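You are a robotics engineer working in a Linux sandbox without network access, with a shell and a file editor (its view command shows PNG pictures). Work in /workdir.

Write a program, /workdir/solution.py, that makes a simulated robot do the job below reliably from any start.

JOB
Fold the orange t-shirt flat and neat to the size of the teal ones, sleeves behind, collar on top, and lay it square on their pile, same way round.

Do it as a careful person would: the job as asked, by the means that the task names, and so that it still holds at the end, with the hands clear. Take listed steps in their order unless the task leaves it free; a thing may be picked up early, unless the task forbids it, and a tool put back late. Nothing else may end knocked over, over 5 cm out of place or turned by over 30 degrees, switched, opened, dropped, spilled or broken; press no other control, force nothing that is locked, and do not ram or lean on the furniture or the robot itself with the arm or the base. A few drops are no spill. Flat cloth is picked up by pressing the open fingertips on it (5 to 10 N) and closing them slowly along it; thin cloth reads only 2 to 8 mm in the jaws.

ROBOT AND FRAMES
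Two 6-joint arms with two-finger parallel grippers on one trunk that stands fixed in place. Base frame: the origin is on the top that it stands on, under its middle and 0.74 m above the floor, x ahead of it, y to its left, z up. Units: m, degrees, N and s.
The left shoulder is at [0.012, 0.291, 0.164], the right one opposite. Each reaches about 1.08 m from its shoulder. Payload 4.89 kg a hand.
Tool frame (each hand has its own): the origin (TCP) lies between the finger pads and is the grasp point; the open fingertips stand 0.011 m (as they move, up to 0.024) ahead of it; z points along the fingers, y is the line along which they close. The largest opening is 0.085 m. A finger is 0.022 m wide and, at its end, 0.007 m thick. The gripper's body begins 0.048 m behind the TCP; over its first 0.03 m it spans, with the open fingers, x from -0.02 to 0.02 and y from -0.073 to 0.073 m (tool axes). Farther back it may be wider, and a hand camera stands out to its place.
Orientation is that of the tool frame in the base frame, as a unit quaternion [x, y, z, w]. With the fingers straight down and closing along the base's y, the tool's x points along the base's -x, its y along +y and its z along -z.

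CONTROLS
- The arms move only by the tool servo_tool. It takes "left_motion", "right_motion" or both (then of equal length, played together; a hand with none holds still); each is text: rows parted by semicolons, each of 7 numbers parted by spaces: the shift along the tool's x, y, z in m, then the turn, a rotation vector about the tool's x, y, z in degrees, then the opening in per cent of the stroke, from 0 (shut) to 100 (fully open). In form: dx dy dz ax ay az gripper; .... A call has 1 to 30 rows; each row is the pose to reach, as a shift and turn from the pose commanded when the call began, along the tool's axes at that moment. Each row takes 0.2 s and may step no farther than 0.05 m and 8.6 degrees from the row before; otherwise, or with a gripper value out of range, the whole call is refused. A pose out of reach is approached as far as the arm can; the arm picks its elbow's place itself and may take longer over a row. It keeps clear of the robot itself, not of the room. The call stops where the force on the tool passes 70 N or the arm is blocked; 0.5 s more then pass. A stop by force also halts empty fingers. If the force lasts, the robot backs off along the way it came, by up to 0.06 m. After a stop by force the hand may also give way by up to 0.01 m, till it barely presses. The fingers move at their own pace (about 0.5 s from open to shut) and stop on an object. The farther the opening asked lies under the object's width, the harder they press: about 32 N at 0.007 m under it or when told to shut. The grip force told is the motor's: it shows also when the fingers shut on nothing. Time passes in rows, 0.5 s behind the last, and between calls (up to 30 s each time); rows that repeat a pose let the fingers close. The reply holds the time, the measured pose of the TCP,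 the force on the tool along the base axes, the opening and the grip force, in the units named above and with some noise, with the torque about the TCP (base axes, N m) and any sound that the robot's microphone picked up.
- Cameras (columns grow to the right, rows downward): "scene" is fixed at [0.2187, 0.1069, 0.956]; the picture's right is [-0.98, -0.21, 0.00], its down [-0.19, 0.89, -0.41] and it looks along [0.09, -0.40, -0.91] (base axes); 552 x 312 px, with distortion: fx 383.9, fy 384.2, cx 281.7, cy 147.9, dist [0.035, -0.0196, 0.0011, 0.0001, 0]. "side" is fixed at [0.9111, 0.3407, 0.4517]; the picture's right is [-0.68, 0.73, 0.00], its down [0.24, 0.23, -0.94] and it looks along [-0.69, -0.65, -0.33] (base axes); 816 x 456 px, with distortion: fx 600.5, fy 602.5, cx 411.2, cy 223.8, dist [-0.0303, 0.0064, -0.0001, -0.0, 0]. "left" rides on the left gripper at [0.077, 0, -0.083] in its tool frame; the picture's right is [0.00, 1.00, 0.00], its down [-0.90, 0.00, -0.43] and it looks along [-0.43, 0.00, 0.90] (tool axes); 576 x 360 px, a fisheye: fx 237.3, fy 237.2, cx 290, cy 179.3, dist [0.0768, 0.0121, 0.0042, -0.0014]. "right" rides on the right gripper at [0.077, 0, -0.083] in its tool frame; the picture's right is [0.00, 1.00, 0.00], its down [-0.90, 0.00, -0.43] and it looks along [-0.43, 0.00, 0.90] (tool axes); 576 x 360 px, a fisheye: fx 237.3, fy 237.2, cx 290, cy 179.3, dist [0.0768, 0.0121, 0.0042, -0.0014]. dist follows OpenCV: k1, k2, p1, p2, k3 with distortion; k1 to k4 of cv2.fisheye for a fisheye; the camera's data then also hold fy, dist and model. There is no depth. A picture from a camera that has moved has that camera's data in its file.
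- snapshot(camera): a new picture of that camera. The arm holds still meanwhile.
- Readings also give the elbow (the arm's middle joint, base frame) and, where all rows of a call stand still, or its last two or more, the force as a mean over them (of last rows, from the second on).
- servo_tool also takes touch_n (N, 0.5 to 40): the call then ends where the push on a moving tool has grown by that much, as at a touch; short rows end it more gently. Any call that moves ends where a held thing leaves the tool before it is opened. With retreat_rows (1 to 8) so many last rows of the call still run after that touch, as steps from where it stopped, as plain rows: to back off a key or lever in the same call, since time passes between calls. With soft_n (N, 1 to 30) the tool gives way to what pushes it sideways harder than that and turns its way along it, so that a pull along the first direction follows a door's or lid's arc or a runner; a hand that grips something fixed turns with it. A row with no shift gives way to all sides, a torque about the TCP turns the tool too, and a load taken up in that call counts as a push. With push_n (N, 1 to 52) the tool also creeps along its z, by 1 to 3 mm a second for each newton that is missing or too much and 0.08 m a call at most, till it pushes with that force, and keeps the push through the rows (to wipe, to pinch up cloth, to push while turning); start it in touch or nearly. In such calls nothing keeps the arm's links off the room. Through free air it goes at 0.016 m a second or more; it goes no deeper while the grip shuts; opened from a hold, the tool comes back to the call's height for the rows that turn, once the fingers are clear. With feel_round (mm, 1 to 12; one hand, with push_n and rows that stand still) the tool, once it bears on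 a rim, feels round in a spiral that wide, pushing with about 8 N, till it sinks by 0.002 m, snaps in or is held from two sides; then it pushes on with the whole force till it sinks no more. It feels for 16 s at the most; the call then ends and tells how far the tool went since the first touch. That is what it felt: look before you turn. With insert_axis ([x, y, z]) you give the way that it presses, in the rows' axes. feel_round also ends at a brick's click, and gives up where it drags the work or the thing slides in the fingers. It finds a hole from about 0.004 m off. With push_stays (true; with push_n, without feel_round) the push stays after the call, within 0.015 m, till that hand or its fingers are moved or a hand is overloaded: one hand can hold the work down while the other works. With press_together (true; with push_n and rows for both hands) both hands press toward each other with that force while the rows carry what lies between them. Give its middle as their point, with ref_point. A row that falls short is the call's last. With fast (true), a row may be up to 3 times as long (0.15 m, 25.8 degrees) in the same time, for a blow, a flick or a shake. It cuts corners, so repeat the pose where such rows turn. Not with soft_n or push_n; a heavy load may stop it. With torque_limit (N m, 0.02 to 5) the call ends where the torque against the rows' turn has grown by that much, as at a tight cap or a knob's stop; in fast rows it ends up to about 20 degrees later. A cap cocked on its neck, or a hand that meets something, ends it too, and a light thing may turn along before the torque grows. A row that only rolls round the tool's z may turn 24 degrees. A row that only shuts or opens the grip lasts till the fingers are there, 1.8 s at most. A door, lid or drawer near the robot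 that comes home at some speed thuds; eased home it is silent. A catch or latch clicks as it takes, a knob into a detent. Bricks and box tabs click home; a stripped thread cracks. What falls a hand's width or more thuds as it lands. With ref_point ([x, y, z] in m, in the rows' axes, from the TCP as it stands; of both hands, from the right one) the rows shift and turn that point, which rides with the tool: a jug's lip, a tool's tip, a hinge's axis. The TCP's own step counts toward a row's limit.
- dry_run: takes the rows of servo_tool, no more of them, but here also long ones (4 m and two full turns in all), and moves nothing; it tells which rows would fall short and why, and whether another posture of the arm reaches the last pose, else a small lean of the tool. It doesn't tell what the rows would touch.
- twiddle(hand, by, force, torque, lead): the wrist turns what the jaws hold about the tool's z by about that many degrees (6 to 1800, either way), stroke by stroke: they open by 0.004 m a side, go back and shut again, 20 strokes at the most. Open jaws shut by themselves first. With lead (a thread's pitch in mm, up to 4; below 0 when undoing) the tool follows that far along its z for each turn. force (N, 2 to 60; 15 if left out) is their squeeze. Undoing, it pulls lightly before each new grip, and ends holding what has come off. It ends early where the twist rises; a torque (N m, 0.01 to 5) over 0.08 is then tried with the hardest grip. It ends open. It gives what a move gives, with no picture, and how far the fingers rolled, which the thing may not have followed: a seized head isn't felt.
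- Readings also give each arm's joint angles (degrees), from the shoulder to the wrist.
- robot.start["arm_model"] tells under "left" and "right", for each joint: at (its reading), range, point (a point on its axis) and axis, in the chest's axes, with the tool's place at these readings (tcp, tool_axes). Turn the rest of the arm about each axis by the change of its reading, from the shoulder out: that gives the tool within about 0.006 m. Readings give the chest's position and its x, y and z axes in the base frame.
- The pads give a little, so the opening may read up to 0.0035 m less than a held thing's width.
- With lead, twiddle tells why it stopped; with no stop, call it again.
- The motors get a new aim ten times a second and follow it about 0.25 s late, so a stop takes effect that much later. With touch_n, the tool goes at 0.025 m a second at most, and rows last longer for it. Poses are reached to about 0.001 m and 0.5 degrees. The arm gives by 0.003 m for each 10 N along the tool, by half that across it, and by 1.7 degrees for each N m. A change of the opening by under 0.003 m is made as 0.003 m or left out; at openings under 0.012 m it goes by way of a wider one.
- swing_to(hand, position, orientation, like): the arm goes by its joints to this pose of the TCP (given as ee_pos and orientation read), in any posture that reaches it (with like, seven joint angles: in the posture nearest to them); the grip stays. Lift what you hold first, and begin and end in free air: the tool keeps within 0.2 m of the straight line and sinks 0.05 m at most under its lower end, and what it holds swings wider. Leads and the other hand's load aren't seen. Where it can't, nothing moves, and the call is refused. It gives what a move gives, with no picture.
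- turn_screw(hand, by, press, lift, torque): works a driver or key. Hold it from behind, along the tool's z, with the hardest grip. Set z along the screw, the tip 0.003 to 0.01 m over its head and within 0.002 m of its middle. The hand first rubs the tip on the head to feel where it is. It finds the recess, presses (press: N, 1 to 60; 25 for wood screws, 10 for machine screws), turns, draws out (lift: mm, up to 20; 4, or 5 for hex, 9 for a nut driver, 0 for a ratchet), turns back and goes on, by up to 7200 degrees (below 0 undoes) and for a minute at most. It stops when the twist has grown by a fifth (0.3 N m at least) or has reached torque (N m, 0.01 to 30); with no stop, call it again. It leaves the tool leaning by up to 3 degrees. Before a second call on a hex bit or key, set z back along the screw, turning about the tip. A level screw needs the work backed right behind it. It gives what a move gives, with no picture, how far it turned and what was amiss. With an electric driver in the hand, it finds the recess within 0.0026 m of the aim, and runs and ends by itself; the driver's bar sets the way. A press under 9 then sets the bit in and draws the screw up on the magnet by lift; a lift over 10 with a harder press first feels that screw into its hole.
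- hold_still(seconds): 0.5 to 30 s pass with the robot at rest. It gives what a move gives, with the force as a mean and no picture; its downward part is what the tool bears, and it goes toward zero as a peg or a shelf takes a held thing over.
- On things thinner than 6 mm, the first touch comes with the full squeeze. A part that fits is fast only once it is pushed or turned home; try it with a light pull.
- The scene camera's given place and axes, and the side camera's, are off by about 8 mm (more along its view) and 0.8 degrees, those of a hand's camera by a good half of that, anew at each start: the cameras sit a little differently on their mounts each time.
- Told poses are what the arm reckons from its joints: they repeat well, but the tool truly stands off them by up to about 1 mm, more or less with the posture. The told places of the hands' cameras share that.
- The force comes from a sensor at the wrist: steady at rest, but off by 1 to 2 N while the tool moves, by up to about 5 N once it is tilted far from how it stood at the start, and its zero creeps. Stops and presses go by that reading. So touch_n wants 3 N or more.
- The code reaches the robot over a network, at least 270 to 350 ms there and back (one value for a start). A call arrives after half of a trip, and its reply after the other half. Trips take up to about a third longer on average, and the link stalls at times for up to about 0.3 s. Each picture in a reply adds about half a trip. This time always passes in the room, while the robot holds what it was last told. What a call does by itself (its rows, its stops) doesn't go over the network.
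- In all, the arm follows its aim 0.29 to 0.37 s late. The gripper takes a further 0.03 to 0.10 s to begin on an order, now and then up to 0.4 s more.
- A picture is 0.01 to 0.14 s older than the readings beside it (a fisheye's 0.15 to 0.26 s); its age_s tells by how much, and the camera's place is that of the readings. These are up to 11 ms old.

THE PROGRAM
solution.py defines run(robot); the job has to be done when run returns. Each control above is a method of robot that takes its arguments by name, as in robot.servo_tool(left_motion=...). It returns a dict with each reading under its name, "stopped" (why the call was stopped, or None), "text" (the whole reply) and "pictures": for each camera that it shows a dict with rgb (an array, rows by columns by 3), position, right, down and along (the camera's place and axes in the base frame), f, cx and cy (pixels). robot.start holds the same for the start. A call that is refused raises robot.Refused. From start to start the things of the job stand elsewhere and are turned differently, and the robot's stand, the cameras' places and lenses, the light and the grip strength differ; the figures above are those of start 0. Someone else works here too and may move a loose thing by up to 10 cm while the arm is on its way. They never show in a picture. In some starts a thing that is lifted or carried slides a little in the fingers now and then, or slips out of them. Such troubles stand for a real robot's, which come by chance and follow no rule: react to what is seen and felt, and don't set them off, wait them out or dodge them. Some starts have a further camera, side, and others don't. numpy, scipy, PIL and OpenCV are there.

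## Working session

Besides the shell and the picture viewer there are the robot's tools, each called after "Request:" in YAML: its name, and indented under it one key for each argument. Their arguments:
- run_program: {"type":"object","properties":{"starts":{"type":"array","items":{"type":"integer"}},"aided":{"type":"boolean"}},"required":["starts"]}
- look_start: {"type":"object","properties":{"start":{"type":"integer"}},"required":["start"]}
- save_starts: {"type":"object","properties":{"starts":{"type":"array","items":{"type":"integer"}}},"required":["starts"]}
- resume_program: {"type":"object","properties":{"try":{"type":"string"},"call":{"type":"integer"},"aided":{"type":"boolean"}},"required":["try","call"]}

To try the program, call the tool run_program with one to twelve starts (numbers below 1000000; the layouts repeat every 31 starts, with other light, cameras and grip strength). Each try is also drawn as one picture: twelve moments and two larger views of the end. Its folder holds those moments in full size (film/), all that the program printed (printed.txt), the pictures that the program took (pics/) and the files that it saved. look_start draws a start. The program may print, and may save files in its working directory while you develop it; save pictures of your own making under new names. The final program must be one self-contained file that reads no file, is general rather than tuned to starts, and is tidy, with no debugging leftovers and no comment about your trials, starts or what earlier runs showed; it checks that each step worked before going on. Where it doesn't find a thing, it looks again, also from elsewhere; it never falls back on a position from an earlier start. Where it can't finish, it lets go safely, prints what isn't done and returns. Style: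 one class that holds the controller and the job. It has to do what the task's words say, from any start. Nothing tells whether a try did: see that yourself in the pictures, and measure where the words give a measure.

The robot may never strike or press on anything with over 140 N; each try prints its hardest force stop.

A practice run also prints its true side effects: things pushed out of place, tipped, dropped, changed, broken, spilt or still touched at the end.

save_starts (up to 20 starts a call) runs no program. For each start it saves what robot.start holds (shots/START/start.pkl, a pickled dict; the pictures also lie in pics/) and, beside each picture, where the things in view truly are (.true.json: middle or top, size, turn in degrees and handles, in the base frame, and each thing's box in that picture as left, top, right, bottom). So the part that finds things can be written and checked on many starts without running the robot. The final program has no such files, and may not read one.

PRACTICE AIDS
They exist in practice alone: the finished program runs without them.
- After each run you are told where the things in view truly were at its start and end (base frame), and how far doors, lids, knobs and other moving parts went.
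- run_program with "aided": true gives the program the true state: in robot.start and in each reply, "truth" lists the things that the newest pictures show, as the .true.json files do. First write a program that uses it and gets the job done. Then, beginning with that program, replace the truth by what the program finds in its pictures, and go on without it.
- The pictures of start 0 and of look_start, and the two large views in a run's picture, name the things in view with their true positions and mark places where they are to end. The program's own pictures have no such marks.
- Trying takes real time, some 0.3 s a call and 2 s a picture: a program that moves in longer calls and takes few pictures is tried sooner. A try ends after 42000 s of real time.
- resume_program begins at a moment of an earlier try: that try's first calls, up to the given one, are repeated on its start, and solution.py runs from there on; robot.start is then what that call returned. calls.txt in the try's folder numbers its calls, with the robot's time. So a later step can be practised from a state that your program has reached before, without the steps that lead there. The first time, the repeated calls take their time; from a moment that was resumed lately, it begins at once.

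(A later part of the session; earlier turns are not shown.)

```bash
cd /workdir; ls; ls dev runs; wc -l dev/main.py; cat dev/main.py
```

```text
dev
pics
runs
shots
solution.py
start0
dev:
a.png
b.png
cam.py
e1.py
e2.py
e3.py
e4.py
e5.py
e6.py
e7.py
e8.py
elb.py
fin.py
folds.py
k2.py
kin.py
lay.py
lib.py
lib2.py
lib3.py
m.py
m_left.png
m_scene.png
m_side.png
main.py
mock.py
orth.py
sheet.py
t1.py
t2.py

runs:
002_start6
003_start5
004_start5
005_start5
006_start5
007_start5
008_start17
008_start6
009_start17
009_start6
009_start8
010_start0
010_start1
010_start10
010_start11
010_start2
010_start3
010_start4
010_start5
010_start6
010_start7
010_start8
010_start9
706 dev/main.py
"""Folds an open t-shirt and lays it on the pile of folded ones.

The shirt stays face up throughout. Both hands pinch it on a fold line, lift it so that the cloth
beyond the line hangs, and lay it down over that cloth. This tucks first the far side and then the
near side behind. The strip is then lifted across its middle and laid on the pile, hem half below.

A pose of both hands is an array of two rows, left and right: x, y, z, yaw (the side that the camera
is on), tilt (about the tool's x; positive brings the fingers towards the robot), splay (about the
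line of the jaws; positive brings the fingers towards the other hand) and opening.

A shape is a dict that places the outline of a shirt: x, y of the top of its collar, the angle in
which the collar points, the height z, a scale, the length that shows, and how far it shows to its
plus (anticlockwise) and minus side at the hem and at the top.
"""
import cv2
import numpy as np
from scipy.ndimage import binary_fill_holes, label, map_coordinates
from scipy.optimize import least_squares
from scipy.spatial.transform import Rotation
from scipy.stats import theilslopes

X, Y, UP = np.eye(3)
HANDS = ('left', 'right')
SIDES = np.array([1, -1])
YAW, TILT, SPLAY, OPENING = 3, 4, 5, 6
FINGERS_DOWN = Rotation.from_euler('x', 180, degrees=True)


class ShirtFolder:
    # Half the outline of a t-shirt at scale 1, from the middle of the hem to the back of the neck.
    PATTERN = np.array([(-0.447, 0.0), (-0.447, 0.166), (-0.185, 0.167), (-0.199, 0.203),
                        (-0.109, 0.256), (-0.055, 0.175), (-0.014, 0.075), (0.0, 0.054),
                        (-0.013, 0.022), (-0.015, 0.0)])
    CUTS = ('plus_hem', 'plus_top', 'minus_hem', 'minus_top')
    STAGES = {'open': (), 'plus side folded': CUTS[:2], 'minus side folded': CUTS[2:],
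              'strip': CUTS, 'packet': CUTS + ('length',)}
    CELL = 0.004                # of the plan view of the table
    BEHIND, AHEAD = -0.2, 0.66  # the room that the arms may use
    INSET = 0.02                # of a pinch from the hem or the shoulder
    GRIP = 0.052                # of each hand from the middle of the strip
    GRIP_SPLAY = (13, 15)
    GRIP_OPENING = 55
    TAPER = 0.0
    SPREAD = 0.0
    FAR_TILT = 27
    NEAR_TILT = -30
    NEAR_END = 0.0
    NEAR_SWEEP = 0.024
    LAY_TILT = 45

    def __init__(self, robot):
        self.robot = robot
        self.reading = robot.start
        chest = np.array(robot.start['chest position'])
        self.bases = [chest + robot.start['arm_model'][hand]['point'][0] for hand in HANDS]
        self.openings = np.array([100.0, 100.0])
        self.ahead = self.AHEAD
        self.mounts = np.zeros((2, 2, 3))
        self.table_edge = np.array([0.0, 0.75])
        self.grid = np.stack(np.meshgrid(np.arange(-0.1, 0.85, self.CELL),
                                         np.arange(-0.8, 0.8, self.CELL), indexing='ij'), axis=-1)
        self.pile = self.shirt = self.stage = None
        self.pile_views, self.shirt_views = [], []

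    # ---------------------------------------------------------------- poses and the arms' room

    @staticmethod
    def heading(degrees):
        return np.array([np.cos(np.radians(degrees)), np.sin(np.radians(degrees)), 0.0])

    @staticmethod
    def wrapped(degrees):
        return (degrees + 180) % 360 - 180

    @staticmethod
    def rotation(hand, poses):
        angles = poses[..., YAW:OPENING] * [1, SIDES[hand], 1]
        return Rotation.from_euler('ZXY', angles, degrees=True) * FINGERS_DOWN

    @staticmethod
    def pose(places, z, yaw=90.0, tilt=0.0, splay=0.0, opening=0.0):
        """Both hands at these places; yaw is that of the left hand, the right one faces it."""
        pose = np.zeros((2, 7))
        pose[:, :2] = np.asarray(places)[:, :2]
        pose[:, 2], pose[:, YAW] = z, (yaw, yaw - 180)
        pose[:, TILT], pose[:, SPLAY], pose[:, OPENING] = tilt, splay, opening
        return pose

    @staticmethod
    def shifted(pose, shift, opening=None):
        pose = pose.copy()
        pose[:, :3] += shift
        if opening is not None:
            pose[:, OPENING] = opening
        return pose

    def now(self):
        rows = []
        for name, side, opening in zip(HANDS, SIDES, self.openings):
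            turn = Rotation.from_quat(self.reading[name + '_orientation']) * FINGERS_DOWN
            yaw, tilt, splay = turn.as_euler('ZXY', degrees=True)
            yaw = 90 * side + self.wrapped(yaw - 90 * side)
            rows.append([*self.reading[name + '_ee_pos'], yaw, side * tilt, splay, opening])
        return np.array(rows)

    def skeleton(self, hand, poses):
        """Spheres that cover an arm at each pose: centres, radii, and how far the arm stretches.

        The first 17 cover the foot and the upper arm, the last 21 the wrist and the gripper.
        """
        sign, base, tcp = -SIDES[hand], self.bases[hand], poses[:, :3]
        x, y, z = np.moveaxis(self.rotation(hand, poses).as_matrix(), 2, 0)
        wrist = tcp - 0.242 * z
        east, north, _ = (wrist - base).T
        pan = np.arctan2(north, east) - sign * np.arcsin(0.127 / np.hypot(east, north).clip(0.13))
        out = np.stack([np.cos(pan), np.sin(pan), 0 * pan], axis=1)
        normal = sign * np.cross(UP, out)
        link = sign * np.cross(z, normal)
        knuckle = wrist - 0.1 * link / np.linalg.norm(link, axis=1, keepdims=True)
        forearm_end = knuckle - 0.127 * normal
        span, rise = ((forearm_end - base) * out).sum(1), forearm_end[:, 2] - base[2]
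        stretch = np.hypot(span, rise)
        bend = (0.425 ** 2 + stretch ** 2 - 0.392 ** 2) / (0.85 * stretch)
        lift = (np.arctan2(rise, span) + np.arccos(bend.clip(-1, 1)))[:, None]
        elbow = base + 0.425 * (np.cos(lift) * out + np.sin(lift) * UP)
        shoulder = base + 0 * tcp
        links = [(shoulder - 0.14 * UP, shoulder - 0.05 * UP, 0.068, 3),
                 (shoulder, shoulder + 0.158 * normal, 0.061, 5),
                 (shoulder + 0.138 * normal, elbow + 0.138 * normal, 0.053, 9),
                 (elbow + 0.02 * normal, elbow + 0.14 * normal, 0.055, 3),
                 (elbow, forearm_end, 0.043, 8),
                 (forearm_end - 0.02 * normal, knuckle, 0.042, 4),
                 (knuckle, wrist, 0.042, 3),
                 (wrist - 0.02 * z, tcp - 0.11 * z, 0.044, 5),
                 (tcp - 0.075 * z - 0.04 * y, tcp - 0.075 * z + 0.04 * y, 0.023, 4),
                 (tcp - 0.05 * z, tcp + 0.014 * z, 0.015, 4),
                 (tcp + 0.077 * x - 0.09 * z, tcp, 0.022, 1)]
        centres = np.concatenate([np.linspace(a, b, n, axis=1) for a, b, _, n in links], axis=1)
        return centres, np.concatenate([[r] * n for _, _, r, n in links]), stretch

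    @staticmethod
    def gap(a, radii_a, b, radii_b):
        squares = ((a * a).sum(-1)[..., :, None] + (b * b).sum(-1)[..., None, :]
                   - 2 * a @ np.swapaxes(b, -1, -2))
        return (np.sqrt(np.abs(squares)) - radii_a[:, None] - radii_b).min(axis=(-1, -2))

    def slack(self, hand, poses, other=None):
        """Room to spare at poses (rows, options, 7), with the other arm at its rows if given."""
        centres, radii, stretch = self.skeleton(hand, poses.reshape(-1, 7))
        centres = centres.reshape(*poses.shape[:2], -1, 3)
        mast = np.linspace((0.0, 0.0, 0.05), (-0.2, 0.0, 0.9), 18)
        room = [0.8 - stretch.reshape(poses.shape[:2]),
                (centres[..., 0] - radii).min(-1) - self.BEHIND,
                self.ahead - (centres[..., 0] + radii).max(-1),
                self.gap(centres[..., :17, :], radii[:17], centres[..., -21:, :], radii[-21:]) - 0.046,
                self.gap(centres, radii, mast, np.full(len(mast), 0.025)) - 0.025]
        if other is not None:
            room.append(self.gap(centres, radii, self.skeleton(1 - hand, other)[0][:, None], radii) - 0.036)
        return np.min(room, axis=0)

    def least_slack(self, rows):
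        return min(self.slack(hand, rows[:, hand, None], rows[:, 1 - hand]).min() for hand in (0, 1))

    def lean_clear(self, rows, splay_cost, end_level):
        """The rows with the hands leaning, smoothly and as little as keeps the arms clear."""
        if self.least_slack(rows) >= 0:
            return rows
        leans = np.stack(np.meshgrid(np.arange(-55, 60, 5), np.arange(-20, 28, 4)), -1).reshape(-1, 2)
        cost = np.abs(leans) @ [1, splay_cost]
        jerk = 0.1 * ((leans[:, None] - leans) ** 2).sum(-1)
        planned = rows.copy()
        for hand, mind_other in ((0, False), (1, True), (0, True)):
            options = np.repeat(rows[:, hand, None], len(leans), axis=1)
            options[..., TILT:OPENING] += leans
            slack = self.slack(hand, options, planned[:, 1 - hand] if mind_other else None)
            costs = cost + 2e4 * (-slack).clip(0) + 1e6 * (np.abs(options[..., TILT]) > 56)
            if end_level:
                costs[-1] += 1e6 * (leans[:, 0] != 0)
            totals = [costs[0] + jerk[cost.argmin()]]
            for row in costs[1:]:
                totals.append(row + (totals[-1] + jerk).min(axis=1))
            choice = totals[-1].argmin()
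            for row in reversed(range(len(rows))):
                planned[row, hand] = options[row, choice]
                choice = (totals[row - 1] + jerk[choice]).argmin()
        return planned

    # ---------------------------------------------------------------- motion

    def subdivide(self, waypoints, step):
        rows, last = [], self.now()
        for pose in waypoints:
            change = pose - last
            count = max(np.linalg.norm(change[:, :3], axis=1).max() / step,
                        np.linalg.norm(change[:, YAW:OPENING], axis=1).max() / 7, 1)
            rows.extend(np.linspace(last, pose, int(np.ceil(count - 1e-6)) + 1)[1:])
            last = pose
        return np.array(rows)

    def plan(self, *waypoints, step=0.045, splay_cost=1, end_level=False):
        rows = self.lean_clear(self.subdivide(waypoints, step), splay_cost, end_level)
        rows = self.subdivide(rows, step)
        if self.least_slack(rows) < min(-0.008, self.least_slack(self.now()[None]) - 0.002):
            raise RuntimeError('the arms have no room for the next move')
        return rows

    def play(self, rows, **options):
        for part in np.array_split(rows, -(-len(rows) // 30)):
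            start = self.now()
            for hand, name in enumerate(HANDS):
                back = self.rotation(hand, start[hand]).inv()
                table = np.column_stack([back.apply(part[:, hand, :3] - start[hand, :3]),
                                         (back * self.rotation(hand, part[:, hand])).as_rotvec(degrees=True),
                                         part[:, hand, OPENING].clip(0, 100)])
                options[name + '_motion'] = '; '.join(' '.join(f'{v:.5f}' for v in row) for row in table)
            self.reading = self.robot.servo_tool(**options)
            if self.reading['stopped']:
                raise RuntimeError(self.reading['stopped'])
            self.openings = part[-1, :, OPENING]
            if np.linalg.norm(self.now()[:, :3] - part[-1, :, :3], axis=1).max() > 0.025:
                raise RuntimeError('a hand did not get to its place')

    def move(self, *waypoints, **options):
        self.play(self.plan(*waypoints, **options))

    # ---------------------------------------------------------------- seeing

    def project(self, view, points):
        """Column, row and distance of base-frame points in a hand camera's fisheye picture."""
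        shift, turn = self.mounts[view['hand']]
        rays = (points - view['position']) @ view['axes'].T - shift
        x, y, z = np.moveaxis(rays + np.cross(rays, turn), -1, 0)
        across = np.hypot(x, y) + 1e-9
        angle = np.arctan2(across, z).clip(0, 1.7)
        scale = angle * np.polyval([*view['dist'][::-1], 1], angle ** 2) / across
        return view['cx'] + view['f'] * x * scale, view['cy'] + view['fy'] * y * scale, np.hypot(across, z)

    def sample(self, view, layer, points):
        column, row, _ = self.project(view, points)
        return map_coordinates(view[layer], [row, column], order=1, mode='constant')

    def unhidden(self, view):
        """Which pixels show the room rather than the robot or the rim of the lens."""
        pose = self.now()
        spheres = []
        for arm in (0, 1):
            centres, radii, _ = self.skeleton(arm, pose[arm, None])
            count = -9 if arm == view['hand'] else None
            spheres.extend(zip(centres[0, :count], radii[:count] + 0.012))
            jaw = self.reading[HANDS[arm] + '_grip_width'] / 2
            finger = np.linspace((0, jaw + 0.003, 0.01, 0.016), (0, jaw + 0.012, -0.06, 0.02), 8)
            body = np.linspace((0, -0.05, -0.065, 0.024), (0, 0.05, -0.065, 0.024), 6)
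            for *place, radius in np.vstack([finger, finger * [1, -1, 1, 1], body]):
                spheres.append((pose[arm, :3] + self.rotation(arm, pose[arm]).apply(place), radius))
        seen = np.zeros(view['rgb'].shape[:2], np.uint8)
        cv2.circle(seen, (int(view['cx']), int(view['cy'])), int(1.18 * view['f']), 1, -1)
        for centre, radius in spheres:
            column, row, distance = self.project(view, centre)
            if distance > radius and (centre - view['position']) @ view['axes'][2] > 0:
                size = 1.1 * view['f'] * np.arcsin(radius / distance)
                cv2.circle(seen, (int(column), int(row)), int(size), 0, -1)
        return seen > 0

    def digest(self, picture, hand):
        """A picture with its layers: what is seen, the colour masks, and distances to their edges."""
        view = dict(picture, hand=hand, position=np.array(picture['position']),
                    axes=np.array([picture[axis] for axis in ('right', 'down', 'along')]))
        seen = self.unhidden(view)
        rgb = cv2.GaussianBlur(picture['rgb'].astype(np.float32), (0, 0), 0.8) + 2
        bright = rgb.sum(-1)
        grey = seen & (np.ptp(rgb, axis=-1) < 0.1 * bright) & (bright > np.percentile(bright[seen], 30))
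        if grey.any():
            white = np.median(rgb[grey], axis=0)
            rgb *= white.mean() / white
        red, green, blue = np.moveaxis(rgb / rgb.sum(-1, keepdims=True), -1, 0)
        warm = np.minimum(red - blue, 3 * (red - green))
        view['seen'] = seen.astype(np.float32)
        view['warm'] = (warm > 0.09).astype(np.float32)
< truncated lines 343-489 >
...f: f[0])
        return found

    def collar_mark(self, shape, views):
        """How much darker the collar's seams are than the cloth about them, in the nearest view."""
        view = min(views, key=lambda v: np.linalg.norm(v['position'] - self.place(shape, -0.1, 0)))
        along, across = np.meshgrid(np.arange(-0.075, -0.025, 0.002), np.arange(-0.04, 0.04, 0.002))
        patch = self.sample(dict(view, green=np.float32(view['rgb'][..., 1])), 'green',
                            self.place(shape, along, across))
        detail = cv2.GaussianBlur(patch, (0, 0), 1.2) - cv2.GaussianBlur(patch, (0, 0), 4)
        return detail.std() / (patch.mean() + 1)

    def find_pile(self, views, whole=False):
        """Updates the pile from the views; with whole also its size, height and collar end."""
        first = self.pile is None
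        free = ('x', 'y', 'angle')
        guess = dict(dict.fromkeys(self.CUTS, 0.095), x=0.4, y=0.0, z=0.04, angle=0, scale=1, length=0.23)
        match, pile = self.track(self.pile or guess, free, views, 'teal', first)
        if match < 0.65:
            return False
        if first or self.distance(pile, self.pile) > 0.015:
            self.pile_views = []
        self.pile_views = views + self.pile_views[:4]
        self.pile = self.fit(pile, free, self.pile_views, 'teal')
        if whole:
            x, y, _ = self.place(self.pile, -self.pile['length'], 0)
            ways = [self.pile, dict(self.pile, x=x, y=y, angle=self.pile['angle'] + 180)]
            pile = max(ways, key=lambda way: self.collar_mark(way, views))
            pile = self.fit(pile, free + self.CUTS + ('length', 'z'), self.pile_views, 'teal')
            self.pile = self.squared(pile)
        return True

    def squared(self, shape):
        """The shape with its axis along the middle between its sides, and these made parallel."""
        plus_hem, plus_top, minus_hem, minus_top = (shape[name] for name in self.CUTS)
        x, y, _ = self.place(shape, 0.0, (plus_top - minus_top) / 2)
        skew = np.degrees((plus_top - minus_top - plus_hem + minus_hem) / 2 / shape['length'])
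        half = (plus_hem + plus_top + minus_hem + minus_top) / 4
        return dict(shape, x=x, y=y, angle=shape['angle'] + skew, **dict.fromkeys(self.CUTS, half))

    def model(self, stage):
        """The shape that the shirt has at a stage, lying where it was seen last."""
        shape = dict(self.shirt or dict(x=0.3, y=0.0, angle=0.0, scale=1.0))
        shape.update(dict.fromkeys(self.CUTS, 1.0), length=-self.PATTERN[0, 0] * shape['scale'], z=0.004)
        for name in self.STAGES[stage]:
            shape[name] = self.pile[name]
            shape['z'] += 0.001
        return shape

    def find_shirt(self, views, stage):
        """Updates the shirt from the views, if they show it at this stage."""
        first, known_stage = self.shirt is None, stage == self.stage
        free = ('x', 'y', 'angle') + self.STAGES[stage]
        match, shirt = self.track(self.shirt if known_stage else self.model(stage), free, views, 'orange', first)
        if match < 0.86:
            return False
        if not known_stage or self.distance(shirt, self.shirt) > (0.025 if stage == 'open' else 0.012):
            self.shirt_views = []
        self.shirt_views = views + self.shirt_views[:4]
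        if stage == 'open':
            shirt = self.fit(dict(shirt, length=1.0), free + ('scale',), self.shirt_views, 'orange', True)
            shirt['length'] = -self.PATTERN[0, 0] * shirt['scale']
        else:
            shirt = self.fit(self.squared(shirt) if stage == 'strip' else shirt, free, self.shirt_views, 'orange')
        self.shirt, self.stage = shirt, stage
        return True

    def lookouts(self):
        """Poses from which the hands' cameras see the table, one after the other."""
        for x, left, right, z in ((0.4, 0.22, -0.22, 0.3), (0.44, 0.42, -0.42, 0.3), (0.45, 0.12, -0.12, 0.36),
                                  (0.45, 0.5, 0.0, 0.34), (0.45, 0.0, -0.5, 0.34)):
            yield self.pose([(x, left), (x, right)], z, opening=100)

    def survey(self):
        """Finds the table's edge, the pile and the open shirt."""
        for pose in self.lookouts():
            self.move(pose)
            views = self.look()
            if self.ahead == self.AHEAD:
                self.find_table_edge(views)
            if self.shirt is None:
                self.find_shirt(views, 'open')
            if self.pile is None:
                self.find_pile(views)
            if self.shirt and self.pile:
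                return self.study_pile()
        raise RuntimeError('the pile was not found' if self.shirt else 'no open shirt was found')

    def view_pile(self):
        """Views of the pile, with the nearer hand's camera above it."""
        middle = self.place(self.pile, -self.pile['length'] / 2, 0.0)
        near = int(middle[1] < 0)
        places = np.array([(0.42, middle[1] - SIDES[near] * 0.42)] * 2)
        places[near] = max(middle[0], 0.36), middle[1] - SIDES[near] * 0.06
        self.move(self.pose(places, 0.26, opening=100))
        return self.look()

    def study_pile(self):
        """Measures the pile from straight above, searching for it if it has gone."""
        lookouts = self.lookouts()
        for _ in range(6):
            before = self.pile
            if self.find_pile(self.view_pile()):
                if self.distance(before, self.pile) < 0.04 and self.find_pile(self.pile_views[:2], whole=True):
                    return
            else:
                self.move(next(lookouts, self.now()))
                self.find_pile(self.look())
        raise RuntimeError('the pile was not found')

    # ---------------------------------------------------------------- handling the cloth

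    def pinch(self, grip, opening, force):
        """Pinches the shirt with both hands at grip(), after a last look from just above."""
        for _ in range(5):
            aim = grip()
            hover = self.shifted(aim, 0.08 * UP, 100)
            above = hover.copy()
            above[:, 2] = np.maximum(self.now()[:, 2] - 0.08, hover[:, 2])
            self.move(above, hover)
            if not self.find_shirt(self.look(), self.stage):
                raise RuntimeError('the shirt no longer lies as it did')
            if np.abs(grip() - aim)[:, :2].max() < 0.02:
                break
        aim = self.shifted(grip(), 0, opening)
        self.move(self.shifted(aim, 0.04 * UP), self.shifted(aim, 0.01 * UP), aim, end_level=True)
        closing = [opening] * 3 + list(np.linspace(opening, 0, 8))
        self.play(np.array([self.shifted(self.now(), 0, step) for step in closing]), push_n=force)
        self.check_hold()

    def check_hold(self):
        if min(self.reading[name + '_grip_width'] for name in HANDS) < 0.0012:
            raise RuntimeError('a hand holds no cloth')

    def release(self, opening, away):
        """Opens the jaws a little and draws them off the fold by these shifts."""
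        here = self.shifted(self.now(), 0.003 * UP, opening)
        self.move(here, here, *[self.shifted(here, shift) for shift in away], step=0.03)

    def far_side(self):
        return 1 if self.heading(self.shirt['angle'] + 90)[0] > 0 else -1

    def line_grip(self, at_hem, at_top):
        """The hands on a line along the shirt, given by its distances across at the two ends."""
        shirt = self.shirt
        shoulder = np.interp(abs(at_top) / shirt['scale'], *self.PATTERN[7:3:-1].T[::-1]) * shirt['scale']
        ends = self.place(shirt, np.array([self.INSET - shirt['length'], shoulder - self.INSET]),
                          np.array([at_hem, at_top]))
        return self.pose(ends[np.argsort(-ends[:, 1])], 0.029, yaw=shirt['angle'] % 180)

    def look_along(self, pose):
        """Lifts the hands from the ends of the shirt to where they see all of it."""
        self.move(self.pose(pose[:, :2] * [0, 1] + (0.37, 0), 0.2, opening=100))

    def fold_far_side(self):
        """Tucks the far side behind, and draws the shirt square to where both arms reach it."""
        half, side = self.pile['plus_top'] - 0.002, self.far_side()
        self.pinch(lambda: self.line_grip(side * (half + self.TAPER), side * (half - self.TAPER)), 45, 7)
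        held = self.now()
        flap = self.PATTERN[:, 1].max() * self.shirt['scale'] - half
        apart = np.linalg.norm(held[0, :2] - held[1, :2])
        middle = held[:, 1].mean().clip(-0.08, 0.08)
        pile, room = self.outline(self.pile)[:, 1], apart / 2 + 0.055
        middle = min(middle, pile.min() - room) if pile.mean() > middle else max(middle, pile.max() + room)
        line = min(0.485, np.polyval(self.table_edge, middle) - 0.03)
        ends = np.column_stack([(line, line), middle + SIDES * apart / 2])
        self.move(self.shifted(held, 0.035 * UP - 0.015 * X),
                  self.pose(ends - (flap + 0.085, 0), flap + 0.04, tilt=30),
                  self.pose(ends - (0.035, 0), 0.032, tilt=self.FAR_TILT),
                  self.pose(ends, 0.029, tilt=self.FAR_TILT), step=0.03)
        self.check_hold()
        self.release(22, [0.008 * UP + 0.022 * X, 0.06 * UP + 0.02 * X])
        self.look_along(self.now())
        angle = 90 * np.sign(self.heading(self.shirt['angle'])[1])
        self.shirt.update(x=line - half, y=middle + np.sign(angle) * (apart / 2 + 0.04), angle=angle)
        return 'plus side folded' if side > 0 else 'minus side folded'

    def fold_near_side(self):
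        """Tucks the near side behind: the cloth is raised about the far fold and laid back."""
        side = self.far_side()
        if (self.stage == 'plus side folded') != (side > 0):
            raise RuntimeError('the shirt is folded on the wrong side')
        fold, width = 'plus' if side > 0 else 'minus', 2 * self.pile['plus_top'] - 0.004
        self.pinch(lambda: self.line_grip(side * (self.shirt[fold + '_hem'] - width - 2 * self.TAPER),
                                          side * (self.shirt[fold + '_top'] - width + 2 * self.TAPER)), 45, 7)
        held, far = self.now(), self.heading(self.shirt['angle'] + 90 * side)
        lean = np.zeros((2, 7))
        lean[int(self.heading(self.shirt['angle'])[1] > 0), TILT] = self.NEAR_TILT
        self.move(self.shifted(held, 0.025 * far + 0.035 * UP),
                  self.shifted(held, width * far + (width - 0.01) * UP),
                  self.shifted(held, (width - 0.015) * far + (width - 0.01) * UP),
                  self.shifted(held + lean, (self.NEAR_END + 0.015) * far + 0.008 * UP),
                  self.shifted(held + lean, self.NEAR_END * far + 0.004 * UP), step=0.03)
        self.check_hold()
        self.release(22, [0.005 * UP - self.NEAR_SWEEP * far, 0.06 * UP - self.NEAR_SWEEP * far])
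        self.look_along(self.now())
        return 'strip'

    def across(self, middle, z, yaw, tilt=0.0):
        """The hands side by side about a middle, as they hold the strip."""
        places = middle + np.outer(SIDES, (self.GRIP + self.SPREAD * (z > 0.07)) * self.heading(yaw))
        return self.pose(places, z, yaw, tilt, self.GRIP_SPLAY)

    def laying(self):
        """The hands' yaw over the pile, and the pose at a distance from its middle and a height over it."""
        pile = self.pile
        middle, onward = self.place(pile, -pile['length'] / 2, 0.0), -self.heading(pile['angle'])
        yaw = (pile['angle'] + 90) % 180
        lead = np.sign(self.heading(yaw - 90) @ onward)
        return yaw, onward, lambda on, over, tilt: self.across(
            middle + on * onward, pile['z'] + over, yaw, lead * tilt)

    def lay_on_pile(self):
        """Lifts the strip across its middle and lays it on the pile, from the collar end on."""
        self.study_pile()
        yaw, onward, _ = self.laying()
        away = onward[0] > -0.3
        hang = self.pile['length'] + (0.01 if away else 0.002)

        def grip():
            strip = self.squared(self.shirt)
            return self.across(self.place(strip, -hang, 0.0), 0.036,
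                               yaw + self.wrapped(strip['angle'] - self.pile['angle']))

        apart = np.outer(SIDES, 0.1 * Y)
        self.move(self.shifted(grip(), 0.17 * UP + apart, 100))
        self.pinch(grip, self.GRIP_OPENING, 9)
        held = self.now()
        middle, carry = held[:, :3].mean(axis=0), self.pile['z'] + hang + 0.03
        self.move(self.across(middle, 0.1, held[0, YAW]), self.across(middle, carry, held[0, YAW]),
                  step=0.03, splay_cost=5)
        self.check_hold()
        for _ in range(4):
            before = self.pile
            yaw, onward, at = self.laying()
            start = at(0.015 - before['length'] / 2, hang + 0.03, 20 * away)
            via = start[:, :3].mean(axis=0) * [0, 0.7, 1] + 0.39 * X
            self.move(self.across(via, carry, yaw), start, step=0.035, splay_cost=5)
            self.check_hold()
            if self.find_pile(self.look()) and self.distance(before, self.pile) < 0.02:
                break
        _, onward, at = self.laying()
        end = self.pile['length'] / 2
        way = [at(0.016 - end, hang - 0.011, 30 * away), at(-0.007, hang - 0.101, min(40, self.LAY_TILT) * away)]
        if away:
            self.move(*way, at(end - 0.026, 0.046, self.LAY_TILT), at(end + 0.001, 0.038, self.LAY_TILT),
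                      step=0.03, splay_cost=5)
            self.release(28, [0.009 * UP + 0.025 * onward, 0.07 * UP + 0.025 * onward])
        else:
            self.move(*way, at(end - 0.06, 0.083, 0), at(end - 0.055, 0.068, 0), step=0.03, splay_cost=5)
            fingers = np.array([self.rotation(hand, pose).apply(UP) for hand, pose in enumerate(self.now())])
            self.release(28, [0 * fingers, -0.06 * fingers])
        self.move(self.shifted(self.now(), 0.07 * UP + np.outer(SIDES, 0.04 * self.heading(yaw)), 100))
        self.shirt.update({name: self.pile[name] for name in ('x', 'y', 'angle')})
        return 'packet'

    # ---------------------------------------------------------------- the job

    def recognise(self, expected):
        """Looks at the shirt, also from elsewhere, till it shows the expected stage or another."""
        for pose in (None, *self.lookouts()):
            if pose is not None:
                self.move(pose)
            views = self.look()
            if any(self.find_shirt(views, stage) for stage in (expected, *self.STAGES)):
                return
        raise RuntimeError('the shirt does not lie smooth')

    def do_job(self):
        self.survey()
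        steps = {'open': self.fold_far_side, 'plus side folded': self.fold_near_side,
                 'minus side folded': self.fold_near_side, 'strip': self.lay_on_pile}
        for _ in range(4):
            expected = steps[self.stage]()
            if expected == 'packet':
                self.view_pile()
                return
            self.recognise(expected)


def run(robot):
    ShirtFolder(robot).do_job()
```

```bash
cd /workdir; sed -n 255,420p dev/main.py
```

```text
        seen = np.zeros(view['rgb'].shape[:2], np.uint8)
        cv2.circle(seen, (int(view['cx']), int(view['cy'])), int(1.18 * view['f']), 1, -1)
        for centre, radius in spheres:
            column, row, distance = self.project(view, centre)
            if distance > radius and (centre - view['position']) @ view['axes'][2] > 0:
                size = 1.1 * view['f'] * np.arcsin(radius / distance)
                cv2.circle(seen, (int(column), int(row)), int(size), 0, -1)
        return seen > 0

    def digest(self, picture, hand):
        """A picture with its layers: what is seen, the colour masks, and distances to their edges."""
        view = dict(picture, hand=hand, position=np.array(picture['position']),
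                    axes=np.array([picture[axis] for axis in ('right', 'down', 'along')]))
        seen = self.unhidden(view)
        rgb = cv2.GaussianBlur(picture['rgb'].astype(np.float32), (0, 0), 0.8) + 2
        bright = rgb.sum(-1)
        grey = seen & (np.ptp(rgb, axis=-1) < 0.1 * bright) & (bright > np.percentile(bright[seen], 30))
        if grey.any():
            white = np.median(rgb[grey], axis=0)
            rgb *= white.mean() / white
        red, green, blue = np.moveaxis(rgb / rgb.sum(-1, keepdims=True), -1, 0)
        warm = np.minimum(red - blue, 3 * (red - green))
        view['seen'] = seen.astype(np.float32)
        view['warm'] = (warm > 0.09).astype(np.float32)
        for colour, mask in (('orange', warm > 0.17), ('teal', green - red - (blue - green).clip(0) > 0.09)):
            mask = cv2.morphologyEx(mask.astype(np.uint8), cv2.MORPH_OPEN, np.ones((3, 3), np.uint8))
            mask = binary_fill_holes(mask).astype(np.uint8)
            view[colour] = mask.astype(np.float32)
            outside, inside = (cv2.distanceTransform(m, cv2.DIST_L2, 5) for m in (1 - mask, mask))
            view[colour + '_edge'] = cv2.GaussianBlur(outside - inside, (0, 0), 1).clip(-40, 40)
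        view['orange_seen'] = view['seen']
        view['teal_seen'] = view['seen'] * (1 - cv2.dilate(view['orange'], np.ones((5, 5), np.uint8)))
        return view

    def look(self):
        return [self.digest(self.robot.snapshot(camera=name)['pictures'][name], hand)
                for hand, name in enumerate(HANDS)]

    def plan_view(self, views, layer, z):
        """A layer of the views as seen from above, from 0 to 1, and which cells are known."""
        points = np.dstack([self.grid, np.full(self.grid.shape[:2], z)])
        total, weights = np.zeros((2, *points.shape[:2]))
        for view in views:
            seen = self.sample(view, layer + '_seen' if layer + '_seen' in view else 'seen', points) > 0.99
            weight = seen / np.linalg.norm(points - view['position'], axis=-1) ** 6
            total += weight * self.sample(view, layer, points)
            weights += weight
        return total / (weights + 1e-9), weights > 0

    def on_table(self):
        x, y = np.moveaxis(self.grid, -1, 0)
        return (x > 0) & (x < np.polyval(self.table_edge, y) - 0.005)

    def find_table_edge(self, views):
        """Where floor shows beyond the table, notes the edge and that no wall stands there."""
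        warm, known = self.plan_view(views, 'warm', 0.0)
        x, y = np.moveaxis(self.grid, -1, 0)
        beyond = known & (x > 0.72) & (np.abs(y) < 0.35)
        if not beyond.any() or warm[beyond].mean() < 0.4:
            return
        parts = label((warm > 0.5) & known)[0]
        floor = parts == np.bincount(parts[beyond & (warm > 0.5)]).argmax()
        columns = floor.any(axis=0) & (np.abs(y[0]) < 0.4)
        self.table_edge = np.array(theilslopes(x[floor.argmax(axis=0), 0][columns], y[0, columns])[:2])
        self.ahead = np.inf

    def place(self, shape, along, across):
        """Base-frame points, given along the shape from its collar and across from its middle."""
        return (np.array([shape['x'], shape['y'], shape['z']])
                + np.multiply.outer(along, self.heading(shape['angle']))
                + np.multiply.outer(across, self.heading(shape['angle'] + 90)))

    @staticmethod
    def extent(shape, along):
        """How far the shape shows to its plus and to its minus side at that distance from the collar."""
        share = -along / shape['length']
        return [shape[side + '_top'] + share * (shape[side + '_hem'] - shape[side + '_top'])
                for side in ('plus', 'minus')]

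    def outline(self, shape):
        corners = np.vstack([self.PATTERN, self.PATTERN[-2::-1] * [1, -1]])
        run = np.r_[0, np.cumsum(np.linalg.norm(np.diff(corners, axis=0), axis=1))]
        steps = np.linspace(0, run[-1], 240, endpoint=False)
        along, across = (shape['scale'] * np.interp(steps, run, values) for values in corners.T)
        along = along.clip(-shape['length'])
        plus, minus = self.extent(shape, along)
        return self.place(shape, along, across.clip(-minus, plus))

    def silhouette(self, shape):
        cells = (self.outline(shape)[:, :2] - self.grid[0, 0]) / self.CELL
        mask = np.zeros(self.grid.shape[:2], np.uint8)
        return cv2.fillPoly(mask, [np.int32(cells[:, ::-1] * 16)], 1, shift=4)

    def search(self, shape, colour, known, angles):
        """The shape put where it best covers the colour and has none of it round about."""
        picture = np.float32((colour - 0.5) * known)
        middle = np.array(picture.shape) // 2
        x, y = self.grid[tuple(middle)]
        best = (-np.inf, shape)
        for angle in angles:
            inside = self.silhouette(dict(shape, x=x, y=y, angle=angle))
            left, top, width, height = cv2.boundingRect(inside)
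            kernel = 2 * np.float32(inside) - cv2.dilate(inside, np.ones((13, 13), np.uint8))
            top, left = max(top - 6, 0), left - 6
            kernel = kernel[top:top + height + 12, left:left + width + 12]
            pad = max(kernel.shape)
            scores = cv2.matchTemplate(np.pad(picture, pad), kernel, cv2.TM_CCORR)
            cell = np.unravel_index(scores.argmax(), scores.shape)
            dx, dy = (np.array(cell) - pad - (top, left)) * self.CELL
            if scores[cell] > best[0]:
                best = (scores[cell], dict(shape, x=x + dx, y=y + dy, angle=angle))
        return best[1]

    def fit(self, shape, free, views, colour, calibrate=False):
        """The shape with its free values set so that its outline lies on the colour's edges.

        Near views count most, and an edge that shows the side of the pile is left out. To calibrate
        is to fit also how far each camera sits off its told place.
        """
        spread = [{'x': 0.1, 'y': 0.1, 'angle': 20, 'scale': 0.1}.get(name, 0.03) for name in free]
        usual = [shape[name] for name in free]
        if calibrate:
            spread, usual = spread + [0.003, 0.003, 0.005, 0.005, 0.005, 0.005] * 2, usual + [0] * 12

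        def adopt(steps):
            values = usual + (steps - 1) * spread
            if calibrate:
                self.mounts = values[len(free):].reshape(2, 2, 3)
            return dict(shape, **dict(zip(free, values)))

        def misfit(steps, weights):
            points = self.outline(adopt(steps))
            offsets = [weight * self.sample(view, colour + '_edge', points) for view, weight in zip(views, weights)]
            return np.r_[np.arcsinh(np.concatenate(offsets)) / 2, steps - 1]

        steps = np.ones(len(spread))
        for _ in range(2):
            points, weights = self.outline(adopt(steps)), []
            outward = np.cross(UP, np.roll(points, -1, axis=0) - np.roll(points, 1, axis=0))
            for view in views:
                rays = points - view['position']
                usable = self.sample(view, colour + '_seen', points) > 0.99
                if colour == 'teal':
                    usable &= (rays * outward).sum(axis=1) > 0
                error = 0.0015 + 0.01 * np.linalg.norm(rays[:, :2], axis=1)
                weights.append(usable * np.linalg.norm(rays, axis=1) / view['f'] / error)
            steps = least_squares(misfit, steps, args=(weights,), diff_step=0.005, max_nfev=20).x
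        return adopt(steps)

    def agreement(self, shape, colour, known):
        """Overlap of the shape with the patches of colour that touch it, from 0 to 1."""
        inside = self.silhouette(shape) > 0
        if (inside & known).sum() < 0.45 * inside.sum():
            return 0.0
        parts = label((colour > 0.5) & known)[0]
        patches = binary_fill_holes(np.isin(parts, parts[inside & (parts > 0)]) | (inside & ~known))
        return (patches & inside & known).sum() / ((patches | inside) & known).sum()

    def distance(self, shape, other):
        return np.linalg.norm(self.outline(shape) - self.outline(other), axis=1).max()

    def track(self, shape, free, views, colour, any_way):
        """Finds the shape in the views: where it was, or else anywhere on the table."""
        cover, known = self.plan_view(views, colour, shape['z'])
        known &= self.on_table()
        near = self.fit(shape, free, views, colour)
```

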